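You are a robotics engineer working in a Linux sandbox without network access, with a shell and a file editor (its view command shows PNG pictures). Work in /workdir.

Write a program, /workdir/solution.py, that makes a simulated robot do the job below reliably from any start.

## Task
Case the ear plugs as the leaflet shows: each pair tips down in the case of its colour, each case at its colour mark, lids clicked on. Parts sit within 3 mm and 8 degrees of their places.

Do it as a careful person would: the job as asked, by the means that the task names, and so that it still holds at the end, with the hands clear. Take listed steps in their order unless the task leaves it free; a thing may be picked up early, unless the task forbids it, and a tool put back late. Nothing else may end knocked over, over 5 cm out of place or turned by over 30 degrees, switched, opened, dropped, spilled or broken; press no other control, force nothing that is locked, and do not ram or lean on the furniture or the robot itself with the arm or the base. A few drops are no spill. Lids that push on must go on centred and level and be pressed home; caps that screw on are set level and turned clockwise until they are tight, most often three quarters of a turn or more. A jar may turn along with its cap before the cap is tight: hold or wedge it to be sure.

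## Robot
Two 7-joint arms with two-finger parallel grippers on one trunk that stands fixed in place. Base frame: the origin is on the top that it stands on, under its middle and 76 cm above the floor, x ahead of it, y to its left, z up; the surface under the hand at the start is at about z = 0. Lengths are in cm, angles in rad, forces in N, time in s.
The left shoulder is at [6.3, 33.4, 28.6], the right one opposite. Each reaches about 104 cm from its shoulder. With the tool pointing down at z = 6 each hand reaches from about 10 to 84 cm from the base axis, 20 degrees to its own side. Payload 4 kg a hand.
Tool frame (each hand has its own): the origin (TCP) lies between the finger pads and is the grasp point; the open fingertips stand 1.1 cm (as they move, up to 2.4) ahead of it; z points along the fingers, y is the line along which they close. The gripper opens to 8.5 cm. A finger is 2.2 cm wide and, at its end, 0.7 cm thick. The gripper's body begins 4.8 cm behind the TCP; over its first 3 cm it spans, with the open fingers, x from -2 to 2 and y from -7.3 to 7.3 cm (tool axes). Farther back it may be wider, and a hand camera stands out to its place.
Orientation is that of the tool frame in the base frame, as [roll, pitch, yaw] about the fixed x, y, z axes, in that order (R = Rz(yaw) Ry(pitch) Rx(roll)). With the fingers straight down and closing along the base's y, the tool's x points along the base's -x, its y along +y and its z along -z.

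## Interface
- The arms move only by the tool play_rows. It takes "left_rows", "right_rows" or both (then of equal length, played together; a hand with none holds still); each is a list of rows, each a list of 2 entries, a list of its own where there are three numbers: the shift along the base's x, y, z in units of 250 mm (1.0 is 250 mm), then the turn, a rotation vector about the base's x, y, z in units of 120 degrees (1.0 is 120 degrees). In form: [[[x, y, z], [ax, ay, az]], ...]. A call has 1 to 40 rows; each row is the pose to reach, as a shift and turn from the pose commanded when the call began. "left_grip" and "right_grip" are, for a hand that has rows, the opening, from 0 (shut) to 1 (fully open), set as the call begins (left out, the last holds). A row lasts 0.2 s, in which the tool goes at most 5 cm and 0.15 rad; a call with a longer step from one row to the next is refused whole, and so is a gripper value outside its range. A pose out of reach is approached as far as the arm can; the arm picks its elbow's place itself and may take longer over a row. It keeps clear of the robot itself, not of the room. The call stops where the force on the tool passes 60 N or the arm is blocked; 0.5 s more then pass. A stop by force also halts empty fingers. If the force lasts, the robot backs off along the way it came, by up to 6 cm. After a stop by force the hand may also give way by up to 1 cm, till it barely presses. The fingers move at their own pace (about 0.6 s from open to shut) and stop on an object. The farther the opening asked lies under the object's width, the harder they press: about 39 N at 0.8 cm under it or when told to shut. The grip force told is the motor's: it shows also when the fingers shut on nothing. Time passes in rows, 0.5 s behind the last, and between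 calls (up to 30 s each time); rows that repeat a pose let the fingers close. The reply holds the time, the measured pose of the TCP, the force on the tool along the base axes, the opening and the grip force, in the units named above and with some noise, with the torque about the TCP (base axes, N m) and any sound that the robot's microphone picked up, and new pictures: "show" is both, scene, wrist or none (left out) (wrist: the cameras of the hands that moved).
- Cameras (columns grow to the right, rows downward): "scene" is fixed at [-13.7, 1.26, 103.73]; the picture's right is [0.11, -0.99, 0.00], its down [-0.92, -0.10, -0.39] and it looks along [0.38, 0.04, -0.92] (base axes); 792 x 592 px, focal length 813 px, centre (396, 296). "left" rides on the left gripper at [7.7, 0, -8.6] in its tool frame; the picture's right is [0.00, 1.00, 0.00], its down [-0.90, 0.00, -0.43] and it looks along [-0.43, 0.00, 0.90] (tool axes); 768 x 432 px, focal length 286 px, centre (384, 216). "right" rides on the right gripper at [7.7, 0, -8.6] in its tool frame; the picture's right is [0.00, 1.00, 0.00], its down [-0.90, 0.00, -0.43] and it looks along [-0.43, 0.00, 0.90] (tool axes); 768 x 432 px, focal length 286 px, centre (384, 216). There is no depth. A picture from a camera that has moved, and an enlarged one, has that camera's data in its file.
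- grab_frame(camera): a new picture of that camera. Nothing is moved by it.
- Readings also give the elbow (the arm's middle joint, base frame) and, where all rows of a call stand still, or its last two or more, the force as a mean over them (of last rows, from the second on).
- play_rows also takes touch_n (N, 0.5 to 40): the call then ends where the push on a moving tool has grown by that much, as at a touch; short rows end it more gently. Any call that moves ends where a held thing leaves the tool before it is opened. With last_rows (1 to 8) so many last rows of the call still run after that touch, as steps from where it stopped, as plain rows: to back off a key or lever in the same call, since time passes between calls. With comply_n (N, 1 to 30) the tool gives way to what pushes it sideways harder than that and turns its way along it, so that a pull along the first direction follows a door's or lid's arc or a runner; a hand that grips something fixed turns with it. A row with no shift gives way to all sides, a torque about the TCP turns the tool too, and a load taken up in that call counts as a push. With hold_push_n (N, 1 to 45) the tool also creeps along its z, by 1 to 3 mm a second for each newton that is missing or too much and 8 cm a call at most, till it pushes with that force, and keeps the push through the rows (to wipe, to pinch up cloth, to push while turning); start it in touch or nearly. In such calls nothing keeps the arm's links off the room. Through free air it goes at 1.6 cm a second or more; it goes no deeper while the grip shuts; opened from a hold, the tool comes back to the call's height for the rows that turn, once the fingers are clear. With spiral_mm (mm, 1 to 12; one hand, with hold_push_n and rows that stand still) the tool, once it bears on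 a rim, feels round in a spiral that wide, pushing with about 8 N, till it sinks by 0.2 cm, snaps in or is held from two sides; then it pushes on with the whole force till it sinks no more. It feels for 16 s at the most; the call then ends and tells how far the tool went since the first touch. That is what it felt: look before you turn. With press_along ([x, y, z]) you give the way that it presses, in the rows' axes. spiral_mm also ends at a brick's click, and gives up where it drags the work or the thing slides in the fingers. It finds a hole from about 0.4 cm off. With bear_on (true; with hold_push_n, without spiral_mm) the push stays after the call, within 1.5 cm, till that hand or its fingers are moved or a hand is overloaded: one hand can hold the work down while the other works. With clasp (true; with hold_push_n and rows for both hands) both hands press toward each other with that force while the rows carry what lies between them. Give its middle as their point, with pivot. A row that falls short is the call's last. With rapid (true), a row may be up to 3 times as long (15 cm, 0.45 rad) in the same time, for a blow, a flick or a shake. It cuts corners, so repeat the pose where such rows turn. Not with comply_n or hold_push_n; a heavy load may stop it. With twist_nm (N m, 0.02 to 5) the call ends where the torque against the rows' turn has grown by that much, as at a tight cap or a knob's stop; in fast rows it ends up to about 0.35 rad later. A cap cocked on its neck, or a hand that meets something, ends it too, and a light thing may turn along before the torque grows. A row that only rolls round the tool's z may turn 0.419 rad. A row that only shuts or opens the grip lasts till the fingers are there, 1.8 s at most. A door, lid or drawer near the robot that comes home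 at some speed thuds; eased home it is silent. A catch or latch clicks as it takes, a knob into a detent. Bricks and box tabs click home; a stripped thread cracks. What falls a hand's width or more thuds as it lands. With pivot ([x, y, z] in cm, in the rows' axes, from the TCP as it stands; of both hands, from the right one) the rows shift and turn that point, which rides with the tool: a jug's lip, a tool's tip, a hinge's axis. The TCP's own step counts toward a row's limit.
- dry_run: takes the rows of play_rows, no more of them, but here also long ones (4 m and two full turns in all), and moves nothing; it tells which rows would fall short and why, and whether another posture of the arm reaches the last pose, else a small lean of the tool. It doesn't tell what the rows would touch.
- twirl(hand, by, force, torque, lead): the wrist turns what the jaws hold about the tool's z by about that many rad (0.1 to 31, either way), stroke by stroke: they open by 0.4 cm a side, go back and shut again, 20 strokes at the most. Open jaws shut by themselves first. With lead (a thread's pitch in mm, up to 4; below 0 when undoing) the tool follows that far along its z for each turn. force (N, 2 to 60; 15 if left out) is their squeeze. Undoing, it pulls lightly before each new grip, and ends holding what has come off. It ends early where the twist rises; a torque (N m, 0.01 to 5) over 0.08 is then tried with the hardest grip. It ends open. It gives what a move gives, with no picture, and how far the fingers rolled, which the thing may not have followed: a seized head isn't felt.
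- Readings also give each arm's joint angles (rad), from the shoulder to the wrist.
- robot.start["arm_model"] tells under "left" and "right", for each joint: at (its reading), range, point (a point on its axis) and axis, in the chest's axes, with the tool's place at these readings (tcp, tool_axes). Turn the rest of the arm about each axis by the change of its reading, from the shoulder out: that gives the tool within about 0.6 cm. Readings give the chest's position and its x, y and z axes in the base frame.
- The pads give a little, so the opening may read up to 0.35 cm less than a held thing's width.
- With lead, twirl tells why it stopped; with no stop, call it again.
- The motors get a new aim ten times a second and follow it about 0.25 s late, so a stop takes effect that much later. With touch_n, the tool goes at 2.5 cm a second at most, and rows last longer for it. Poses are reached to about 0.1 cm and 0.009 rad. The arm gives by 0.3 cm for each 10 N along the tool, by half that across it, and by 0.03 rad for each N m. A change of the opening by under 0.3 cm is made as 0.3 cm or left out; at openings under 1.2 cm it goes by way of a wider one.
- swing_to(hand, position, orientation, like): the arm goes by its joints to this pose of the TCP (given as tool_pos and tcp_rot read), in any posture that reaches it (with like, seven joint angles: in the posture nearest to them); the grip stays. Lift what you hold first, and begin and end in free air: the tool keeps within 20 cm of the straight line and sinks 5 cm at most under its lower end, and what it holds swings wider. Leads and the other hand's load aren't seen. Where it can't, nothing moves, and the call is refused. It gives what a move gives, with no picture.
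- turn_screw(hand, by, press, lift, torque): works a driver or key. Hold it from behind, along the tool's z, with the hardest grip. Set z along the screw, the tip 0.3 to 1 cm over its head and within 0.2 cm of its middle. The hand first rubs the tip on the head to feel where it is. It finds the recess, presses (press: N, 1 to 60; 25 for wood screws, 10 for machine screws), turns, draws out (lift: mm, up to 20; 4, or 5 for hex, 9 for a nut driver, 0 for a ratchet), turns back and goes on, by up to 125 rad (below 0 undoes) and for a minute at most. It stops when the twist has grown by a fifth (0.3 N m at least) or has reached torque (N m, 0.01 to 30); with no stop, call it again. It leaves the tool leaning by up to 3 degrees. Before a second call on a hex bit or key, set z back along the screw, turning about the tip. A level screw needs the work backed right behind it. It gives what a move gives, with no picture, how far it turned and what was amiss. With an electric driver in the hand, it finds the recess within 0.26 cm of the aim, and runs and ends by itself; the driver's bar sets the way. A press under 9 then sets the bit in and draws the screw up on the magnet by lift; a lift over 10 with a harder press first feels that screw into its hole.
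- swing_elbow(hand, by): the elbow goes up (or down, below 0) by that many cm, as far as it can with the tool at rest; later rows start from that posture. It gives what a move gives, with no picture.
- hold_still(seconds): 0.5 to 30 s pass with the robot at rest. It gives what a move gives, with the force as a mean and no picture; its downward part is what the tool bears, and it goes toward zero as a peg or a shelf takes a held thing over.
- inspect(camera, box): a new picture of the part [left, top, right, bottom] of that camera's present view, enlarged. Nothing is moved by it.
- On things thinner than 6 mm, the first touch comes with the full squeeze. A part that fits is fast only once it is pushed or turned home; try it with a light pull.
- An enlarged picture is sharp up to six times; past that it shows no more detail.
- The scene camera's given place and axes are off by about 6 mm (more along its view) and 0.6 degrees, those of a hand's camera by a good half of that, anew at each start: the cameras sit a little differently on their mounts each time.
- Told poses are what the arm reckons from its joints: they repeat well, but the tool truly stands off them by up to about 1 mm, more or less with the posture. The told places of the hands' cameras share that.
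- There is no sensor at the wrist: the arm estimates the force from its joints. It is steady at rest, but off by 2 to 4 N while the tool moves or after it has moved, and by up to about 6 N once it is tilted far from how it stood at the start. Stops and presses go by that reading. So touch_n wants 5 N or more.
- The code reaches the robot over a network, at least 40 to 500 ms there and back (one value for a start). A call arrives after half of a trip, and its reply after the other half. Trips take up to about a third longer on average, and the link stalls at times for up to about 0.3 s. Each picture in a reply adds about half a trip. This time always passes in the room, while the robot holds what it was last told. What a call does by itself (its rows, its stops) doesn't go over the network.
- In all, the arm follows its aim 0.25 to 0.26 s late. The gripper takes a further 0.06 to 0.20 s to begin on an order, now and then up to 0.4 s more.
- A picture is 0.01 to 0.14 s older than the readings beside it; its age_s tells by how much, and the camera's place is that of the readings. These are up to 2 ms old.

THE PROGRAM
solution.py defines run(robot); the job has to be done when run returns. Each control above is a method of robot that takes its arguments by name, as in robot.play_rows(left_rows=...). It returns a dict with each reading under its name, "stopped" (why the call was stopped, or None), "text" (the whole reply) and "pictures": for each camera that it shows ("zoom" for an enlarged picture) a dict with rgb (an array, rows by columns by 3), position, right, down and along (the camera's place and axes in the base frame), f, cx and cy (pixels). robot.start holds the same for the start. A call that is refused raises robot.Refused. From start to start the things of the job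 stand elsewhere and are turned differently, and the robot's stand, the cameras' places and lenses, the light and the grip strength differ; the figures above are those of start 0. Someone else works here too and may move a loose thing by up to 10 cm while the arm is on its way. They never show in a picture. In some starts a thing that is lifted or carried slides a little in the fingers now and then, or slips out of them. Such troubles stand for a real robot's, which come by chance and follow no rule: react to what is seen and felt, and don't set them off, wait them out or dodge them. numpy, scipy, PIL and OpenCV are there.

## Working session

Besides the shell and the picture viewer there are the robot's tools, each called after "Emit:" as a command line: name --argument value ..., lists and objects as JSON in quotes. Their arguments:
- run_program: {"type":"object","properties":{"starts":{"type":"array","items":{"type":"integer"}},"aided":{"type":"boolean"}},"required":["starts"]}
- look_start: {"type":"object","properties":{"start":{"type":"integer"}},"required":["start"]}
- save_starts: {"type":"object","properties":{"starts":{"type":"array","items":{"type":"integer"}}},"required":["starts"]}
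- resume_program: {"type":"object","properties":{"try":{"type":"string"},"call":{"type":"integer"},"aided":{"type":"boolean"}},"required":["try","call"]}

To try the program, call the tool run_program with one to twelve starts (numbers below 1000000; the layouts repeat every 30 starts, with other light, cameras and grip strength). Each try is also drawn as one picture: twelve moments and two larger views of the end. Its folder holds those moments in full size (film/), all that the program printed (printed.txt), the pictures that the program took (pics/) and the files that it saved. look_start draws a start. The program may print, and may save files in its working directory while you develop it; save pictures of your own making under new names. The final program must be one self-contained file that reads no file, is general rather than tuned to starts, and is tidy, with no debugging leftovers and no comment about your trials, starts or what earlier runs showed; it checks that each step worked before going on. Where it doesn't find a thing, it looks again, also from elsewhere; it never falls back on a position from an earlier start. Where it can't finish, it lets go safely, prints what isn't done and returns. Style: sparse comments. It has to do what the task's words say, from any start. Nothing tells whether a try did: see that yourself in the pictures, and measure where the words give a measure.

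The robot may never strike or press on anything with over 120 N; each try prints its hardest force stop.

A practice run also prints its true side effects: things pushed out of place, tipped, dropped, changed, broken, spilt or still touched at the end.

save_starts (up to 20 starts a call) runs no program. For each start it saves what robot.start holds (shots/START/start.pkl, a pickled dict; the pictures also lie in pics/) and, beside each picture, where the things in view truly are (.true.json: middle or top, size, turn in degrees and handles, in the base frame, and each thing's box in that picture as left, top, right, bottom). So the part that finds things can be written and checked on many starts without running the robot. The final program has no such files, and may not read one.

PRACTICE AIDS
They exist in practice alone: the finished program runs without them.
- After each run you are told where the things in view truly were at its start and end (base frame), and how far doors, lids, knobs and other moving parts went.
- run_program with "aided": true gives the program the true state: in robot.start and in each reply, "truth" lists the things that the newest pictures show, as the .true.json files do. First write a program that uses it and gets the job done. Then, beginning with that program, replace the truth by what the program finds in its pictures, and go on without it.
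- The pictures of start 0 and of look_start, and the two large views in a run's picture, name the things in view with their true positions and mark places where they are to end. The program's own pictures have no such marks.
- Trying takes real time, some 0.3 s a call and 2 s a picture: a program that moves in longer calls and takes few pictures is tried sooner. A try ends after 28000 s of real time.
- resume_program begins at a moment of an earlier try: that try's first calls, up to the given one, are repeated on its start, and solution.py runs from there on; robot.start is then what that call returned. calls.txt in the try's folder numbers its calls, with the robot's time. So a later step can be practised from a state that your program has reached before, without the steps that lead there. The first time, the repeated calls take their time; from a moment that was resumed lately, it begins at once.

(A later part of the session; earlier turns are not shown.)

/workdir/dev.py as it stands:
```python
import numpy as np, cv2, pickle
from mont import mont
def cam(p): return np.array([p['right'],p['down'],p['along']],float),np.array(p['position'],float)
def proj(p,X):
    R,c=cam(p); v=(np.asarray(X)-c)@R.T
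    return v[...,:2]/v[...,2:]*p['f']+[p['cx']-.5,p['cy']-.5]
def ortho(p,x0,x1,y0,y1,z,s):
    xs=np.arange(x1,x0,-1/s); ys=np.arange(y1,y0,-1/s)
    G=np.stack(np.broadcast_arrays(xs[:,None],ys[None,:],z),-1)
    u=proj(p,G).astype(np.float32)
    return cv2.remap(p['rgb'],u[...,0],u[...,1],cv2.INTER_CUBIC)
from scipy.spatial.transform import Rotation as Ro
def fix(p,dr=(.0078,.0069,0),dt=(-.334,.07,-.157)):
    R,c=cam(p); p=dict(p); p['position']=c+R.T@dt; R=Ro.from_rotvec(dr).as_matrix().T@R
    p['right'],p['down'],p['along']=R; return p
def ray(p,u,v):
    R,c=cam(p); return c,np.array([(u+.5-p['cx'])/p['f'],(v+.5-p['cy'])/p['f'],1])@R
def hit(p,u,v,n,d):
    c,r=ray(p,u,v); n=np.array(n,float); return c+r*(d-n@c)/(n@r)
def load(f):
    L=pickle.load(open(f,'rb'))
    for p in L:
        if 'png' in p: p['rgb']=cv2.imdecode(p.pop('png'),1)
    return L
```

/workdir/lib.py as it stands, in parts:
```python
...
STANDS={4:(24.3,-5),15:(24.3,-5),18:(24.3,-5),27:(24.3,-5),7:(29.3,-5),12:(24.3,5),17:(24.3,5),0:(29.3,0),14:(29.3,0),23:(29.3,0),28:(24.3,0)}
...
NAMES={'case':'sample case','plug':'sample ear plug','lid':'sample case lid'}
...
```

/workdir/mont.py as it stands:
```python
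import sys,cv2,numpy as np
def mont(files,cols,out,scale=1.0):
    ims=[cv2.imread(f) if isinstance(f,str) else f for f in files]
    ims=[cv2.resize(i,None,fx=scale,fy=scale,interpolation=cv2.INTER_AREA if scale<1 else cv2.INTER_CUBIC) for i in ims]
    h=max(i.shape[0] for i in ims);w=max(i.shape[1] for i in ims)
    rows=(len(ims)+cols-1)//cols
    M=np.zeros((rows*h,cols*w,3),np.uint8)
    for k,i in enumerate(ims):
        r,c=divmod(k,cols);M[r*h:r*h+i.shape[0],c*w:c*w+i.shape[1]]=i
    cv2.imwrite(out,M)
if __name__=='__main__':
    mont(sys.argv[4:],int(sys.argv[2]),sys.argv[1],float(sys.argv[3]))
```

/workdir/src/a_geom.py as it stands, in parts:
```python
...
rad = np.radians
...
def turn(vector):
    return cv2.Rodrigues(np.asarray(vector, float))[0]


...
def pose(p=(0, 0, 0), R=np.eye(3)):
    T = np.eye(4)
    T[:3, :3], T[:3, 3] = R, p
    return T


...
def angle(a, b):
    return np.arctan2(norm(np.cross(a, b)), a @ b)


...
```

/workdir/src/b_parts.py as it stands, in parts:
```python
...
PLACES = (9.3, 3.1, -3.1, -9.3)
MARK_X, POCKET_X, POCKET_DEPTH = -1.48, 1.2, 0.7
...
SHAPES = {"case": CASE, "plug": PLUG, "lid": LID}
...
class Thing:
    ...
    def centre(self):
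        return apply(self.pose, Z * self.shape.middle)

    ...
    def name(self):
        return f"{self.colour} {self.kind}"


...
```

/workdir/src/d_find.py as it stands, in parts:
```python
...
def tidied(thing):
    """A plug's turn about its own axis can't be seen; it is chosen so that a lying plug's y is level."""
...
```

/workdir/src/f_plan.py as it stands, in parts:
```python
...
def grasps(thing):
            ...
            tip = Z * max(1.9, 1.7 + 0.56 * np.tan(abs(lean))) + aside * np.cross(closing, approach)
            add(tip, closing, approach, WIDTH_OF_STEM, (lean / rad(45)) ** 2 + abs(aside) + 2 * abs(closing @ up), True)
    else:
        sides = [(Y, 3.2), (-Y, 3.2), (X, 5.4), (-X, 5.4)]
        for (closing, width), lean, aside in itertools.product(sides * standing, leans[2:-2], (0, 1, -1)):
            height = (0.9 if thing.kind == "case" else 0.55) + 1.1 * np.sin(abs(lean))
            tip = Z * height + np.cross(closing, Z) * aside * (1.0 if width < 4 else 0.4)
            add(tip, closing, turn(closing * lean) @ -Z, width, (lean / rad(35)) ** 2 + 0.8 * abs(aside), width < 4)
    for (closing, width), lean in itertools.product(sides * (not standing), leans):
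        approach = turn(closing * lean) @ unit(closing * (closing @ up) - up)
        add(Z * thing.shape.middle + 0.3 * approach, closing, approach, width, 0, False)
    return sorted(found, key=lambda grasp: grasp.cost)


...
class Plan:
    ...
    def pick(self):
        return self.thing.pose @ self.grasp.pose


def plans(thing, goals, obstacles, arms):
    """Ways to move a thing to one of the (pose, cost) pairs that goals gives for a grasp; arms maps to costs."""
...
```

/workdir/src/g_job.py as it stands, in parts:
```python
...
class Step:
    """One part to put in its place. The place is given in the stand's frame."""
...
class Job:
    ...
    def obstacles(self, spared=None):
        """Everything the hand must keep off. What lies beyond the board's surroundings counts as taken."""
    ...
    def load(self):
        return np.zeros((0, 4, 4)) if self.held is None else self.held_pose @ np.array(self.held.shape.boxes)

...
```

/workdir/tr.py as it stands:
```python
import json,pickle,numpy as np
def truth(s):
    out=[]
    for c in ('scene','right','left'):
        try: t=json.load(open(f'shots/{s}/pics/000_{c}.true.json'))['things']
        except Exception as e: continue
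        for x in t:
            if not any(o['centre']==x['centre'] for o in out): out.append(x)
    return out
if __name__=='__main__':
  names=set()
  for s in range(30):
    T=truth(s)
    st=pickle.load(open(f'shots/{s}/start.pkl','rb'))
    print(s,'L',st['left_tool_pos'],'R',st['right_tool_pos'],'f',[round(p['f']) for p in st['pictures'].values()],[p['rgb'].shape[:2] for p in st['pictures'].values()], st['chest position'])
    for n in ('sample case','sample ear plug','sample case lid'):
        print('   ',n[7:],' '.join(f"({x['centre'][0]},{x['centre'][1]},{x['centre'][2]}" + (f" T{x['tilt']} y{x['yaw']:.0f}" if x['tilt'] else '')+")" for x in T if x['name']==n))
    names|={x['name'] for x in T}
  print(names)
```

```bash
cd /workdir && tail -30 runs/013_start0/out.txt | cut -c1-220; wc -l src/*
```

```text
  File "solution.py", line 1332, in run
    try: _run(Spy())
         ~~~~^^^^^^^
  File "solution.py", line 1260, in run
    job.work()
    ~~~~~~~~^^
  File "solution.py", line 1297, in g
    r=f(*a,**k)
  File "solution.py", line 1253, in work
    self.carry_out(step)
    ~~~~~~~~~~~~~~^^^^^^
  File "solution.py", line 1297, in g
    r=f(*a,**k)
  File "solution.py", line 1234, in carry_out
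    plan, direct = self.choose(step)
                   ~~~~~~~~~~~^^^^^^
  File "solution.py", line 1297, in g
    r=f(*a,**k)
  File "solution.py", line 1084, in choose
    options += plans(thing, goals, self.obstacles(thing), arms)
               ~~~~~^^^^^^^^^^^^^^^^^^^^^^^^^^^^^^^^^^^^^^^^^^^
  File "solution.py", line 839, in plans
    for grasp in grasps(thing):
                 ~~~~~~^^^^^^^
  File "solution.py", line 812, in grasps
    for (closing, width), lean, aside in itertools.product(sides * standing, leans[2:-2], (0, 1, -1)):
                                                           ~~~~~~^~~~~~~~~~
TypeError: can't multiply sequence by non-int of type 'numpy.bool'

[34 43s] cpu 5
   78 src/a_geom.py
  120 src/b_parts.py
  183 src/c_vision.py
  224 src/d_find.py
  125 src/e_arm.py
  126 src/f_plan.py
  408 src/g_job.py
   55 src/x_collect.py
   71 src/x_debug.py
   26 src/x_survey.py
 1416 total
```

```bash
cd /workdir && sed -i 's/itertools.product(sides \* standing, /itertools.product(sides if standing else [], /; s/itertools.product(sides \* (not standing), /itertools.product([] if standing else sides, /' src/f_plan.py && head -3 runs/013_start0/out.txt | cut -c1-200; cat > t4.py <<'E'
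# planner feasibility on the true layouts
from lib import *
from tr import truth
def mkthing(t):
    k={v:k for k,v in NAMES.items()}[t['name']]
    R=turn(Z*rad(t['yaw']))
    if t['tilt']:
        if k=='plug': R=R@turn(Y*rad(t['tilt']))
        else: R=R@turn(Y*rad(t['tilt']))
    return tidied(Thing(k,'red',pose(np.array(t['centre'])-R[:,2]*SHAPES[k].middle,R),1))
class R0: pass
def mkjob(s):
    r=R0(); r.start=pickle.load(open(f'shots/{s}/start.pkl','rb')); j=Job(r); T=truth(s)
    lid=[t for t in T if t['name']=='sample ear plug' and t['centre'][2]==2.6]
    return j,T
if __name__=='__main__':
  for s in STANDS:
    j,T=mkjob(s); j.stand=pose((*STANDS[s],3.1)); j.board=j.stand@pose((3.2,0,-2.2)); j.leaflet=j.stand@pose((17.05,13.5,-3.1))
    j.loose=[mkthing(t) for t in T if t['name'] in NAMES.values()]
    seat=pose((POCKET_X,PLACES[1],-POCKET_DEPTH),turn(Z*np.pi/2)); o=[]; t0=time.time()
    for th in j.loose:
        if th.kind!='plug' and th.tilt>.05: continue
        j.steps=[Step('case','red','red',seat,th.kind!='case')]
        st=Step(th.kind,'red','red',seat@pose({'case':(0,0,0),'plug':(1.15,0,.5),'lid':(0,0,1.8)}[th.kind]))
        P=plans(th,partial(j.seat_goals,st),j.obstacles(th),{a:0 for a in j.arms})
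        if not P: o.append(f'NONE:{th.kind}{th.centre.round(0)}t{np.degrees(th.tilt):.0f}'); continue
        p=min(P,key=lambda p:p.cost); o.append(f"{th.kind[0]}{'L' if th.tilt>1 else ''}{p.arm.name[0]}{p.cost:.1f}/{np.degrees(angle(p.pick[:3,2],-Z)):.0f}")
    print(s,' '.join(o),round(time.time()-t0,1))
E
python3 t4.py
```

```text
[1 8s]     . play_rows [[0.3, 1.9, 0.5]] ["left joints allow a turn about the tool's z of: [3.665, -2.793]"]
[2 12s]     . play_rows [[1.2, 0.3, -0.1]] ["right joints allow a turn about the tool's z of: [3.84, -2.443]"]
[3 13s]     . play_rows [[0.0, -1.3, 0.1]] ["right joints allow a turn about the tool's z of: [4.014, -2.443]"]
4 pl1.6/0 pl1.6/0 cr1.3/10 pl1.6/0 pl1.8/20 cr0.9/0 NONE:plug[ 18. -42.   1.]t79 pl0.9/0 pl1.2/0 pr1.7/10 NONE:lid[35.  8.  2.]t0 NONE:lid[35. -2.  2.]t0 NONE:lid[ 37. -11.   2.]t0 NONE:lid[ 32. -20.   2.]t0 23.5
15 cr0.9/0 NONE:plug[ 19. -32.   2.]t0 NONE:plug[ 31. -25.   2.]t79 cr0.9/0 pl2.3/20 pr1.3/10 cr0.8/0 pr2.5/20 pl0.9/0 pl0.8/0 pr1.2/10 NONE:lid[35.  8.  2.]t0 NONE:lid[35. -1.  2.]t0 NONE:lid[35. -9.  2.]t0 NONE:lid[ 35. -18.   2.]t0 28.9
18 pl1.0/0 pl1.2/0 cr0.8/0 pl0.8/0 pr1.7/20 pl1.8/20 pl3.9/20 cr0.9/0 NONE:plug[ 19. -31.   2.]t0 pr2.3/10 NONE:lid[37. 11.  2.]t0 NONE:lid[36.  2.  2.]t0 NONE:lid[35. -9.  2.]t0 NONE:lid[ 35. -18.   2.]t0 27.1
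27 pl1.6/0 pl1.2/0 cr0.8/0 NONE:plug[ 14. -21.   1.]t87 pr1.6/10 cr0.9/0 pl2.0/20 pl1.6/0 cr0.9/0 pl1.2/10 NONE:lid[35.  8.  2.]t0 NONE:lid[35. -1.  2.]t0 NONE:lid[35. -9.  2.]t0 NONE:lid[ 35. -18.   2.]t0 21.5
7 cr0.8/0 pl1.8/0 pl1.6/0 cr0.8/0 pl0.9/0 pr1.8/0 cr0.9/0 NONE:plug[ 19. -38.   1.]t79 pl1.6/0 cr0.8/0 pl0.8/0 pr2.0/0 NONE:lid[41.  4.  2.]t0 NONE:lid[40. -3.  2.]t0 NONE:lid[ 40. -11.   2.]t0 25.4
12 cr1.0/10 pl0.8/0 pl1.3/0 cr0.9/0 NONE:plug[ 14. -12.   1.]t79 pl0.9/0 cr1.1/10 pl1.6/0 pl1.6/0 pl0.9/0 pl0.8/0 NONE:lid[35. 18.  2.]t0 NONE:lid[35.  9.  2.]t0 NONE:lid[38.  0.  2.]t0 NONE:lid[39. -7.  2.]t0 34.3
17 cl2.7/30 pl1.7/0 pl2.1/0 cr1.0/0 pl0.9/0 cl1.4/20 NONE:plug[ 14. -30.   1.]t79 pl1.6/0 cr0.9/0 pl0.8/0 pl1.2/0 NONE:lid[34. 20.  2.]t0 NONE:lid[34.  6.  2.]t0 NONE:lid[33. -2.  2.]t0 26.9
0 pl1.6/0 pr1.6/0 cr0.9/0 pl0.9/0 pr0.9/0 cr0.8/0 pl0.8/0 pl1.0/0 cr0.9/0 pl0.8/0 pl1.6/0 NONE:lid[40. 13.  2.]t0 NONE:lid[39.  6.  2.]t0 NONE:lid[40. -4.  2.]t0 NONE:lid[ 44. -16.   2.]t0 38.4
14 cr0.9/0 pl0.8/0 pr1.3/0 cr0.9/0 pl0.8/0 NONE:plug[ 30. -37.   1.]t79 cl1.0/10 pl0.9/0 pl1.6/0 pLl5.6/29 pl1.3/0 NONE:lid[40. 13.  2.]t0 NONE:lid[40.  4.  2.]t0 NONE:lid[40. -4.  2.]t0 NONE:lid[ 42. -14.   2.]t0 29.3
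23 cr0.9/10 pl0.8/0 pr1.6/0 cr0.8/0 pl1.3/0 NONE:plug[ 31. -37.   1.]t79 cl0.8/0 NONE:plug[ 23. -30.   2.]t79 pl1.6/0 pl0.9/0 pr0.8/0 NONE:lid[40. 17.  2.]t0 NONE:lid[40.  4.  2.]t0 NONE:lid[40. -4.  2.]t0 NONE:lid[ 40. -13.   2.]t0 32.1
28 pl0.9/0 pl0.8/0 cr0.9/0 pl1.1/0 NONE:plug[ 27. -36.   1.]t84 cr1.0/10 pl1.2/10 pl1.6/0 pl1.6/0 pl0.8/0 NONE:lid[35. 13.  2.]t0 NONE:lid[35.  4.  2.]t0 NONE:lid[35. -4.  2.]t0 NONE:lid[ 35. -13.   2.]t0 30.9
```

```bash
cd /workdir && cat mk.sh && wc -l src/*.py && cat src/a_geom.py src/b_parts.py
```

```text
#!/bin/bash
cd /workdir; if [ "$1" = final ]; then cat src/[a-w]_*.py > solution.py; else cat src/[a-w]_*.py src/x_debug.py > solution.py; fi; python3 -m pyflakes solution.py 2>/dev/null | head; python3 -c "import ast;ast.parse(open('solution.py').read())"; wc -l solution.py
   78 src/a_geom.py
  120 src/b_parts.py
  183 src/c_vision.py
  224 src/d_find.py
  125 src/e_arm.py
  126 src/f_plan.py
  408 src/g_job.py
   55 src/x_collect.py
   71 src/x_debug.py
   26 src/x_survey.py
 1416 total
"""Cases the ear plugs: cases into the stand, pairs of plugs into the cases, lids clicked on.

Lengths are in cm, angles in rad. Poses are 4 x 4 matrices in the base frame.
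"""
import copy
import itertools
from dataclasses import dataclass
from functools import partial

import cv2
import numpy as np
from scipy.spatial.transform import Rotation

X, Y, Z = np.eye(3)
DOWN = np.diag([-1.0, 1.0, -1.0])
rad = np.radians


class Failed(Exception):
    """A step didn't work; it may be tried again."""


# ---------------------------------------------------------------- geometry

def turn(vector):
    return cv2.Rodrigues(np.asarray(vector, float))[0]


def rotvec(R):
    return Rotation.from_matrix(R).as_rotvec()


def pose(p=(0, 0, 0), R=np.eye(3)):
    T = np.eye(4)
    T[:3, :3], T[:3, 3] = R, p
    return T


def shifted(T, by):
    return pose(T[:3, 3] + by, T[:3, :3])


def inv(T):
    return pose(-T[:3, :3].T @ T[:3, 3], T[:3, :3].T)


def apply(T, points):
    return np.asarray(points) @ T[:3, :3].T + T[:3, 3]


def norm(v):
    return np.linalg.norm(v, axis=-1)


def unit(v):
    return v / (norm(v)[..., None] + 1e-12)


def swing(a, b):
    """Rotation vector of the least turn that takes direction a to direction b."""
    axis = np.cross(a, b)
    if norm(axis) < 1e-9:
        return np.zeros(3) if a @ b > 0 else np.pi * unit(np.cross(a, (0.6, 0.8, 0.01)))
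    return unit(axis) * np.arctan2(norm(axis), a @ b)


def angle(a, b):
    return np.arctan2(norm(np.cross(a, b)), a @ b)


def heading_of(T):
    return np.arctan2(T[1, 0], T[0, 0])


def tool_axes(heading, lean=0.0, side=0.0):
    """Heading 0 has the camera toward the robot; a positive lean raises the camera's side."""
    return turn(Z * heading) @ DOWN @ turn(Y * lean) @ turn(X * side)



# ---------------------------------------------------------------- shapes

COLOURS = ("red", "teal", "purple", "white")
BOARD_TOP, STAND_TOP = 0.9, 3.1
PLACES = (9.3, 3.1, -3.1, -9.3)
MARK_X, POCKET_X, POCKET_DEPTH = -1.48, 1.2, 0.7
HOLE_X, PLUG_SEAT, LID_SEAT = 1.15, 0.5, 1.8
CUBE = np.array(list(itertools.product((-1.0, 1.0), repeat=3)))


def box(x, y, z):
    """A box, as the matrix that takes the cube from -1 to 1 there."""
    spans = np.array([x, y, z], float)
    return pose(spans.mean(1), np.diag((spans[:, 1] - spans[:, 0]) / 2))


def bar(a, b, half_x, half_y):
    """A box from a to b, both in the y-z plane."""
    a, b = np.array(a), np.array(b)
    return pose((a + b) / 2, np.c_[X * half_x, np.cross(unit(b - a), X) * half_y, (b - a) / 2])


def ring(half_x, half_y, radius, z, at=(0, 0)):
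    points = []
    for k, (sx, sy) in enumerate(((1, 1), (-1, 1), (-1, -1), (1, -1))):
        a = (k + np.linspace(0, 1, 6)) * np.pi / 2
        points.append(np.c_[at[0] + sx * (half_x - radius) + radius * np.cos(a),
                            at[1] + sy * (half_y - radius) + radius * np.sin(a), np.full(6, z)])
    return np.vstack(points)


def circle(radius, z, at=(0, 0)):
    a = np.linspace(0, 2 * np.pi, 20, endpoint=False)
    return np.c_[at[0] + radius * np.cos(a), at[1] + radius * np.sin(a), np.full(20, z)]


def lathe(*profile):
    return np.vstack([circle(r, z) for z, r in profile])


@dataclass
class Shape:
    """Convex pieces make the silhouette; rims are flat outlines that face up. The origin is at the foot."""
    pieces: list
    rims: list
    boxes: list
    middle: float


CASE = Shape([np.vstack([ring(2.7, 1.6, 0.55, 0.05), ring(2.7, 1.6, 0.55, 1.75)]),
              np.vstack([ring(2.5, 1.4, 0.45, 1.8), ring(2.5, 1.4, 0.45, 2.15), ring(2.35, 1.3, 0.35, 2.3)])],
             [(circle(0.78, 2.3, (x, 0)), "dark") for x in (-HOLE_X, HOLE_X)],
             [box((-2.7, 2.7), (-1.6, 1.6), (0, 2.3))], 1.15)
LID = Shape([np.vstack([ring(2.7, 1.6, 0.55, 0), ring(2.7, 1.6, 0.55, 2.1), ring(2.5, 1.4, 0.35, 2.3)])],
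            [], CASE.boxes, 1.15)
PLUG = Shape([lathe((0, 0.18), (0.45, 0.375), (0.93, 0.515), (1.47, 0.62)),
              lathe((1.47, 0.3), (2.95, 0.3), (3.0, 0.25))], [],
             [box((-0.55, 0.55), (-0.55, 0.55), (0.2, 1.55)), box((-0.3, 0.3), (-0.3, 0.3), (0, 3))], 1.5)
STAND = Shape([np.vstack([ring(4.16, 13.01, 0.6, 0), ring(4.2, 13.1, 0.6, -2.2)])],
              [(ring(0.45, 2.5, 0.2, 0, (MARK_X, y)), "any") for y in PLACES],
              [box((-4.2, 4.2), (-13.1, 13.1), (-2.2, 0))], 0.0)
BOARD = Shape([], [(ring(12, 35, 0.01, 0), "any")],
              [box((-12, 12), (-35, 35), (-2, 0))] +
              [box((x - 1.25, x + 1.25), (-33.4, -17.2), (0, 1.9)) for x in (-6.2, 0.2)], 0.0)
LEAFLET = Shape([], [], [pose(R=turn(Y * rad(20))) @ box((0, 3), (-21, 21), (0, 28.5))], 0.0)
SHAPES = {"case": CASE, "plug": PLUG, "lid": LID}


@dataclass(eq=False)
class Thing:
    kind: str
    colour: str
    pose: np.ndarray
    score: float = 0.0

    @property
    def shape(self):
        return SHAPES[self.kind]

    @property
    def centre(self):
        return apply(self.pose, Z * self.shape.middle)

    @property
    def tilt(self):
        return angle(self.pose[:3, 2], Z)

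    @property
    def boxes(self):
        return self.pose @ np.array(self.shape.boxes)

    @property
    def name(self):
        return f"{self.colour} {self.kind}"


FULL_OPENING = 8.5


def fingertip(opening):
    """How far the fingertips stand ahead of the TCP."""
    return np.sqrt(5.75 ** 2 - (opening / 2 - 0.55) ** 2) - 3.3


def fingers(opening):
    """Boxes of the two fingers in the tool frame; the pads come first."""
    w, tip = opening / 2, fingertip(opening)
    one = [box((-1.1, 1.1), (w, w + 0.7), (tip - 3.8, tip)),
           box((-0.75, 0.75), (w + 0.7, w + 1.3), (tip - 3.8, tip - 1.15)),
           box((-1.9, 1.9), (w + 0.1, w + 1.25), (tip - 5.1, tip - 3.9)),
           bar((0, w + 0.7, tip - 4.5), (0, 1.3, -7.7), 1.9, 0.6),
           bar((0, w + 1.0, tip - 4.3), (0, w + 2.4, tip - 6.3), 1.35, 0.6),
           bar((0, w + 2.4, tip - 6.1), (0, 3.6 + 0.7 * w, -8.0), 1.35, 0.65)]
    return np.array([mirror @ part for part in one for mirror in (np.eye(4), np.diag([1.0, -1, 1, 1]))])


HAND = np.array([box((-3.8, 3.8), (-4.3, 4.3), (-14, -7)), box((-4.2, 4.2), (-4.2, 4.2), (-33, -14)),
                 pose((7.7, 0, -8.6), turn(Y * rad(-25.5))) @ box((-1.7, 1.7), (-2.3, 2.3), (-3, 0.3))])
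```

```bash
cd /workdir && cat src/c_vision.py src/d_find.py
```

```text
# ---------------------------------------------------------------- pictures

def cue(rgb, name):
    """Grows by about 1 from the surroundings to a thing of that colour."""
    r, g, b = np.moveaxis(rgb, -1, 0)
    total = r + g + b + 30
    if name == "red":
        return np.minimum(np.minimum(r - g, r - b), r - 2 * g + b) / total / 0.3
    if name == "teal":
        return (np.minimum(g, b) - r) / total / 0.22
    if name == "purple":
        return np.minimum(b - g, 2 * (r - g)) / total / 0.18
    if name == "wood":
        return np.clip((r - b) / total / 0.14, 0, 1) - np.clip(cue(rgb, "red"), 0, 1)
    if name == "dark":
        return -np.log(total) / 0.5
    return np.log(np.minimum(np.minimum(r, g), b) + 10) / (0.7 if name == "white" else 0.2)


def camera_pose(picture):
    return pose(picture["position"], turn(rotvec(np.c_[picture["right"], picture["down"], picture["along"]])))


class View:
    """A hand camera's picture, with a mask of what the fingers hide."""

    def __init__(self, picture, arm):
        self.arm, self.tool = arm, arm.pose
        self.rgb = cv2.GaussianBlur(np.asarray(picture["rgb"], np.float32), (0, 0), 0.7)
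        self.told = camera_pose(picture)
        self.f, self.centre = picture["f"], np.array([picture["cx"], picture["cy"]]) - 0.5
        self.hidden = np.zeros(self.rgb.shape[:2], np.uint8)
        self.hide(self.tool @ np.concatenate([fingers(arm.opening), HAND[:1]]), 0.05 if arm.calibrated else 0.5)

    @property
    def camera(self):
        return self.told @ self.arm.mount

    def project(self, points):
        q = apply(inv(self.camera), points)
        return q[..., :2] / np.maximum(q[..., 2:], 0.5) * self.f + self.centre

    def scale(self, point):
        return self.f / max(apply(inv(self.camera), point)[2], 0.5)

    def hide(self, boxes, margin):
        for B in boxes:
            corners = self.project(apply(B, CUBE * (1 + margin / norm(B[:3, :3].T))))
            cv2.fillConvexPoly(self.hidden, cv2.convexHull(np.clip(corners, -2e4, 2e4).astype(np.int32)), 1)

    def without(self, boxes, margin=0.1):
        view = copy.copy(self)
        view.hidden = self.hidden.copy()
        view.hide(boxes, margin)
        return view

    def shows(self, point):
        eye = self.camera[:3, 3]
        return self.sample(self.project([[point]]))[1].all() and angle(point - eye, -Z) < rad(58)

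    def sample(self, uv):
        """Colours at a grid of picture points, and where they count."""
        uv = np.clip(uv, -9, 9000).astype(np.float32)
        hidden = cv2.remap(self.hidden, uv, None, cv2.INTER_NEAREST, borderValue=1)
        return cv2.remap(self.rgb, uv, None, cv2.INTER_LINEAR, borderMode=cv2.BORDER_REPLICATE), hidden == 0


def along_loop(points, uv, spacing):
    """Evenly spaced points of a closed outline, their pixels and their outward normals."""
    edges = np.roll(uv, -1, 0) - uv
    ends = np.r_[0, np.cumsum(norm(edges))]
    s = np.arange(spacing / 2, max(ends[-1], spacing), max(spacing, ends[-1] / 400))
    k = np.minimum(np.searchsorted(ends, s), len(uv)) - 1
    t = ((s - ends[k]) / (ends[k + 1] - ends[k] + 1e-9))[:, None]
    outward = np.sign(np.sum(uv[:, 0] * edges[:, 1] - uv[:, 1] * edges[:, 0]))
    return points[k] + t * (np.roll(points, -1, 0)[k] - points[k]), unit(edges[k, ::-1]) * (outward, -outward)


def outlines(shape, T, view, colour):
    """What the view should show of the shape: points, normals in the picture and cue of each outline."""
    spacing = max(2.5, 0.12 * view.scale(T[:3, 3]))
    hulls, found = [], []
    for piece in shape.pieces:
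        points = apply(T, piece)
        uv = view.project(points)
        k = cv2.convexHull(uv.astype(np.float32), returnPoints=False)[:, 0]
        hulls.append((points[k], uv[k]))
    for own in hulls:
        points, normals = along_loop(*own, spacing)
        for other in hulls:
            if other is not own:
                corners, inward = along_loop(other[1], other[1], spacing)
                outside = ((view.project(points)[:, None] - corners) * inward).sum(2).max(1) > 0.3
                points, normals = points[outside], normals[outside]
        found.append((points, normals, colour))
    if unit(view.camera[:3, 3] - T[:3, 3]) @ T[:3, 2] > 0.25:
        for rim, name in shape.rims:
            points = apply(T, rim)
            found.append((*along_loop(points, view.project(points), spacing), name))
    return [outline for outline in found if len(outline[0])]


def find_edges(shape, T, view, colour, reach):
    """Searches across the outlines, reach cm to each side.

    Gives for each point in sight: the point, the slope of its pixel offset with its place, the edge's offset in
    pixels and the edge's strength from 0 to 1; also the share of the points that is in sight.
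    """
    scale = view.scale(T[:3, 3])
    step = max(reach * scale, 1.5) / 8
    span = int(np.ceil(max(1.0, 0.025 * scale) / step))
    across = step * np.arange(-9 - span, 10 + span)
    camera, rows, total = view.camera, [np.zeros((0, 8))], 1
    for points, normals, name in outlines(shape, T, view, colour):
        grid = view.project(points)[:, None] + across[:, None] * normals[:, None]
        aside = normals[:, None, ::-1] * (1, -1) * max(0.8, 0.04 * scale)
        samples = [view.sample(grid + k * aside) for k in (-1, 0, 1)]
        rgb, seen = np.mean([s[0] for s in samples], 0), samples[1][1]
        if name == "any":
            rise = norm(rgb[:, :-2 * span] - rgb[:, 2 * span:]) / (rgb[:, span:-span].mean(2) + 20) / 0.2
        else:
            level = cue(rgb, name)
            rise = (level[:, :-2 * span] - level[:, 2 * span:]) / 0.5
        rise *= seen[:, :-2 * span] & seen[:, 2 * span:]
        peak = (rise[:, 1:-1] >= rise[:, :-2]) & (rise[:, 1:-1] >= rise[:, 2:])
        k = np.argmax(peak * np.tanh(rise[:, 1:-1]) * (1 - 0.6 * np.linspace(-1, 1, 17) ** 2), 1)
        i = np.arange(len(k))
        a, b, c = rise[i, k], rise[i, k + 1], rise[i, k + 2]
        offset = step * (k - 8 + np.clip(0.5 * (a - c) / np.minimum(a - 2 * b + c, -1e-6), -0.5, 0.5))
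        q = apply(inv(camera), points)
        slope = np.c_[normals, -(normals * q[:, :2]).sum(1) / q[:, 2]] * (view.f / q[:, 2:]) @ camera[:3, :3].T
        in_sight = seen[:, 9:10 + 2 * span].all(1) & (q[:, 2] > 1)
        rows.append(np.c_[points, slope, offset, np.clip(b, 0, 1) * peak[i, k]][in_sight])
        total += len(points)
    rows = np.vstack(rows)
    return rows[:, :3], rows[:, 3:6], rows[:, 6], rows[:, 7], len(rows) / total


def robust_step(J, offsets, weights, tolerance, stiffness, pull):
    step = np.zeros(J.shape[1])
    for _ in range(4):
        w = weights / (1 + ((offsets - J @ step) / tolerance) ** 2) / tolerance ** 2
        step = np.linalg.solve(J.T @ (J * w[:, None]) + stiffness, J.T @ (w * offsets) + stiffness @ pull)
    return step


def nudged(T, step, about):
    R = turn(step[3:])
    return pose(about + step[:3] + R @ (T[:3, 3] - about), R @ T[:3, :3])


FREE = (3, 3, 3, 1, 1, 1)
FLAT = (3, 3, 1e-3, 1e-4, 1e-4, 1)


def fit(shape, start, views, colour, reaches=(0.6, 0.4, 0.25, 0.15, 0.1), play=FREE, axes=np.eye(3)):
    """Moves the shape onto its edges in the views. Gives its pose and a score from 0 to 1.

    Play tells how far it may well lie from the start, along and about the given axes.
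    """
    T, frame = start, np.kron(np.eye(2), axes)
    stiffness = frame @ np.diag(1 / np.square(play)) @ frame.T
    for reach in reaches:
        centre = apply(T, Z * shape.middle)
        found = [find_edges(shape, T, view, colour, reach) for view in views]
        points, slopes, offsets, strengths = (np.concatenate(part) for part in list(zip(*found))[:4])
        pull = np.r_[apply(start, Z * shape.middle) - centre, rotvec(start[:3, :3] @ T[:3, :3].T)]
        J = np.c_[slopes, np.cross(points - centre, slopes)]
        tolerance = np.maximum(0.5, 0.35 * reach * norm(slopes))
        T = nudged(T, robust_step(J, offsets, 0.2 * strengths, tolerance, stiffness, pull), centre)
    return T, agreement(shape, T, views, colour)


def agreement(shape, T, views, colour):
    hits = sights = 0.0
    for view in views:
        _, slopes, offsets, strengths, share = find_edges(shape, T, view, colour, 0.12)
        if len(offsets):
            hits += share * np.mean(strengths / (1 + (offsets / np.maximum(1.0, 0.06 * norm(slopes))) ** 4))
            sights += share
    return hits / max(sights, 0.3)


# ---------------------------------------------------------------- finding things

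CELL = 0.15


class Chart:
    """A top view of part of the bench; rows go along x, columns along y."""

    def __init__(self, x, y):
        self.xy = np.stack(np.meshgrid(np.arange(*x, CELL), np.arange(*y, CELL), indexing="ij"), -1)

    def layer(self, view, z):
        """The view laid on a level plane, and where it shows that plane steeply enough."""
        rgb, seen = view.sample(view.project(np.dstack([self.xy, np.full(self.xy.shape[:2], z)])))
        eye = view.camera[:3, 3]
        return rgb, seen & (norm(self.xy - eye[:2]) < 1.5 * (eye[2] - z))

    def within(self, T, x, y):
        u, v = np.moveaxis((self.xy - T[:2, 3]) @ T[:2, :2], -1, 0)
        return (x[0] < u) & (u < x[1]) & (y[0] < v) & (v < y[1])

    def covered(self, boxes, margin):
        area = np.zeros(self.xy.shape[:2], np.uint8)
        for B in boxes:
            corners = apply(B, CUBE * (1 + margin / norm(B[:3, :3].T)))[:, :2]
            cv2.fillConvexPoly(area, cv2.convexHull(np.int32((corners - self.xy[0, 0])[:, ::-1] / CELL + 0.5)), 1)
        return area > 0

    def scan(self, image, pattern, radius, yaws):
        """The best match of a pattern at each place, and its turn. A pattern is a list of (weight, area)."""
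        r = CELL * np.arange(-int(radius / CELL), int(radius / CELL) + 1)
        x, y = np.meshgrid(r, r, indexing="ij")
        scores = []
        for a in yaws:
            areas = pattern(x * np.cos(a) + y * np.sin(a), y * np.cos(a) - x * np.sin(a))
            kernel = sum(weight * area / area.sum() for weight, area in areas)
            scores.append(cv2.filter2D(np.float32(image), -1, np.float32(kernel), borderType=cv2.BORDER_CONSTANT))
        return np.max(scores, 0), np.asarray(yaws)[np.argmax(scores, 0)]

    def best(self, scores, yaws, z):
        at = np.unravel_index(np.argmax(scores), scores.shape)
        return pose((*self.xy[at], z), turn(Z * yaws[at])), scores[at]


def rim_distance(u, v, half_u, half_v):
    return np.maximum(abs(u) - half_u, abs(v) - half_v)


def stand_pattern(u, v):
    rim = rim_distance(u, v, 4.2, 13.1)
    mark = np.min([rim_distance(u - MARK_X, v - y, 0.45, 2.5) for y in PLACES], 0)
    return [(1, (rim < 0) & (mark > 0) & ((rim > -0.7) | (mark < 0.4))), (-0.5, mark < 0),
            (-0.5, (rim > 0) & (rim < 1))]


def spot_stand(view, near=None):
    """The stand's rough pose in one view, and a score."""
    if near is None:
        chart, yaws = Chart((8, 52), (-38, 38)), rad(np.arange(-24, 25, 3))
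    else:
        chart, yaws = Chart(near[0, 3] + np.array([-11, 11]), near[1, 3] + np.array([-18, 18])), [heading_of(near)]
    rgb, seen = chart.layer(view, STAND_TOP)
    scores = chart.scan((np.clip(cue(rgb, "wood"), 0, 1) - 0.5) * seen, stand_pattern, 15, yaws)
    return fit(STAND, chart.best(*scores, STAND_TOP)[0], [view], "any", (0.5, 0.3, 0.2), FLAT)[0], scores[0].max()


def calibrate(arm, stand, views):
    """Finds how the hand's camera sits on its mount, along with the stand's pose."""
    stiffness = np.diag(1 / np.square([9, 9, 1e-3, 1e-4, 1e-4, 1, 0.5, 0.5, 0.5, 0.02, 0.02, 0.02]))
    spotted = {view: T for view in views for T, score in [spot_stand(view, stand)] if score > 0.45}
    if len(spotted) < 3:
        return stand, 0.0
    for k, reach in enumerate((0.4, 0.4, 0.3, 0.2, 0.15, 0.1, 0.1)):
        parts = []
        for view, near in spotted.items():
            near = stand if k else near
            points, slopes, offsets, strengths, _ = find_edges(STAND, near, view, "any", reach)
            offsets += (slopes * (points - apply(stand @ inv(near), points))).sum(1)
            R, eye = view.camera[:3, :3], view.camera[:3, 3]
            parts.append(np.c_[slopes, np.cross(points - stand[:3, 3], slopes), -slopes @ R,
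                               -np.cross(points - eye, slopes) @ R, offsets, strengths])
        parts = np.vstack(parts)
        pull = -np.r_[np.zeros(6), arm.mount[:3, 3], rotvec(arm.mount[:3, :3])]
        tolerance = 5 * reach if k else 8
        step = robust_step(parts[:, :12], parts[:, 12], parts[:, 13], tolerance, stiffness, pull)
        stand = nudged(stand, step[:6], stand[:3, 3])
        arm.mount = arm.mount @ pose(step[6:9], turn(step[9:]))
    return stand, agreement(STAND, stand, list(spotted), "any")


def standing_out(chart, view, z, colour):
    """How much each place of the plane at z has the colour; NaN where it isn't seen."""
    rgb, seen = chart.layer(view, z)
    level = cue(rgb, colour)
    if colour in ("white", "clear") and seen.any():
        steps = 30 if colour == "white" else 8
        coarse = np.where(seen, level, np.median(level[seen]))[::3, ::3]
        ground = cv2.medianBlur(np.uint8(np.clip(coarse * steps, 0, 255)), 25)
        level = level - cv2.resize(ground / np.float32(steps), level.shape[::-1])
    return np.where(seen, level, np.nan)


def hull(chart, views, z, colour):
    """The colour that nearly all views agree on at height z."""
    layers = np.sort([standing_out(chart, view, z, colour) for view in views], 0)
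    count = np.isfinite(layers).sum(0)
    return np.where(count > 1, np.take_along_axis(layers, (np.maximum(count - 1, 0) // 3)[None], 0)[0], 0)


def box_pattern(u, v):
    rim = rim_distance(u, v, 2.7, 1.6)
    return [(1, (rim < 0) & (rim > -0.8)), (-1, (rim > 0.3) & (rim < 1.1))]


def plug_pattern(u, v):
    r = np.hypot(u, v)
    return [(1, r < 0.4), (-1, (r > 1.0) & (r < 1.4))]


def leaflet_pattern(u, v):
    strip = (u > 0) & (u < 1)
    return [(1, strip & (abs(v) < 21)), (-0.7, (u < 0) & (u > -1) & (abs(v) < 21)),
            (-0.3, strip & (abs(v) > 21) & (abs(v) < 23))]


def find_leaflet(stand, views):
    """The middle of the leaflet's foot, or None."""
    chart = Chart(stand[0, 3] + np.array([9, 26]), (-50, 55))
    light = np.clip(hull(chart, views, 0.3, "white"), 0, 0.6)
    T, score = chart.best(*chart.scan(light, leaflet_pattern, 24, rad(np.arange(-9, 10, 1.5))), 0)
    return T if score > 0.2 else None


def resting_poses(kind, centre, yaw, tumbled):
    """The ways a thing with its middle about there may stand or lie."""
    if kind == "plug":
        turns = [np.eye(3)] + [turn(Z * a) @ turn(Y * rad(80)) for a in rad(np.arange(0, 360, 40))]
    else:
        sides = [np.zeros(3)] + ([X * np.pi, X * np.pi / 2, -X * np.pi / 2] if tumbled else [])
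        turns = [turn(Z * (yaw + a)) @ turn(side) for side in sides for a in (0, 0.5, -0.5, np.pi / 2)]
        if tumbled:
            turns += [turn(Z * a) @ turn(Y * np.pi / 2) for a in rad(np.arange(0, 360, 45))]
    return [pose(centre - R[:, 2] * SHAPES[kind].middle, R) for R in turns]


def tidied(thing):
    """A plug's turn about its own axis can't be seen; it is chosen so that a lying plug's y is level."""
    if thing.kind == "plug":
        axis = thing.pose[:3, 2]
        twist = np.arctan2(axis[1], axis[0]) if thing.tilt > rad(45) else 0
        thing.pose = pose(thing.pose[:3, 3], turn(swing(Z, axis)) @ turn(Z * twist))
    return thing


def recognise(kind, colour, centre, yaw, views, tumbled=False):
    """The thing that fits the views best near a place."""
    best = Thing(kind, colour, pose(centre))
    reaches = (0.6, 0.4, 0.25, 0.15, 0.1) if kind == "plug" else (0.9, 0.6, 0.4, 0.25, 0.15, 0.1)
    for start in resting_poses(kind, centre, yaw, tumbled):
        found = Thing(kind, colour, *fit(SHAPES[kind], start, views, colour, reaches))
        if found.score > best.score and norm(found.centre - centre) < 2.2:
            best = found
        if best.score > 0.85:
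            break
    return tidied(best)


def search(kind, colour, count, chart, views, allowed, tumbled=False):
    """Up to count things of one kind and colour, the best first."""
    pattern, radius, yaws = (plug_pattern, 1.5, [0]) if kind == "plug" else (box_pattern, 5, rad(np.arange(0, 180, 12)))
    heights = {"case": (1.7,), "plug": (0.6, 1.4, 2.2), "lid": (2.2,)}[kind]
    scans = []
    for z in heights:
        level = hull(chart, views, z, colour)
        level = np.clip(np.minimum(level, 4.2 - level) if kind == "lid" else level, 0, 1)
        scans.append(chart.scan(level * allowed, pattern, radius, yaws))
    scores, turns = np.moveaxis(np.array(scans), 1, 0)
    scores *= allowed
    found = []
    for _ in range(count + 3):
        k, i, j = np.unravel_index(np.argmax(scores), scores.shape)
        if scores[k, i, j] < 0.25 or sum(thing.score > 0.7 for thing in found) >= count:
            break
        centre = np.r_[chart.xy[i, j], heights[k]]
        thing = recognise(kind, colour, centre, turns[k, i, j], [v for v in views if v.shows(centre)], tumbled)
        scores[:, norm(chart.xy - centre[:2]) < 0.65 * radius] = 0
        if thing.score > 0.45 and all(norm(thing.centre - other.centre) > 0.6 * radius for other in found):
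            found.append(thing)
            scores[:, chart.covered(thing.boxes, 0.3)] = 0
    return sorted(found, key=lambda thing: -thing.score)[:count]


def measure(thing, views):
    """The thing as close views show it. One that fits as well standing level is taken to stand level."""
    shape = thing.shape
    best = Thing(thing.kind, thing.colour, *fit(shape, thing.pose, views, thing.colour, (0.6, 0.4, 0.25, 0.15, 0.1, 0.07)))
    if best.score < 0.7:
        other = recognise(thing.kind, thing.colour, thing.centre, heading_of(thing.pose), views, True)
        best = max(best, other, key=lambda found: found.score)
    if best.tilt < rad(7):
        level = nudged(best.pose, np.r_[0, 0, 0, swing(best.pose[:3, 2], Z)], best.centre)
        T, score = fit(shape, level, views, thing.colour, (0.15, 0.1, 0.07), (3, 3, 3, 1e-4, 1e-4, 1))
        if score > best.score - 0.03:
            best.pose, best.score = T, score
    return tidied(best)


def measure_held(thing, T, view):
    """The pose of a thing between the fingers, where it may have slid down or turned on the pads."""
    closing = view.tool[:3, 1]
    up = unit(Z - closing * closing[2])
    axes = np.c_[np.cross(closing, up), closing, up]
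    centre = apply(T, Z * thing.shape.middle)
    reaches = (0.4, 0.25, 0.15, 0.1, 0.07)
    best = max((fit(thing.shape, shifted(T, -up * slide), [view], thing.colour, reaches,
                    (0.003, 0.05, 0.5, 1e-4, 1e-3, 1e-4), axes) for slide in (0, 0.5)), key=lambda found: found[1])
    if best[1] < 0.7:
        for a in (0, 0.25, -0.25, 0.6, -0.6):
            start = nudged(best[0] if a == 0 else T, np.r_[0, 0, 0, closing * a], centre + up * 0.5)
            found = fit(thing.shape, start, [view], thing.colour, (0.6, *reaches), (0.3, 0.05, 0.5, 1e-4, 0.2, 1e-4), axes)
            best = found if found[1] > best[1] + 0.12 else best
    return best[0]
```

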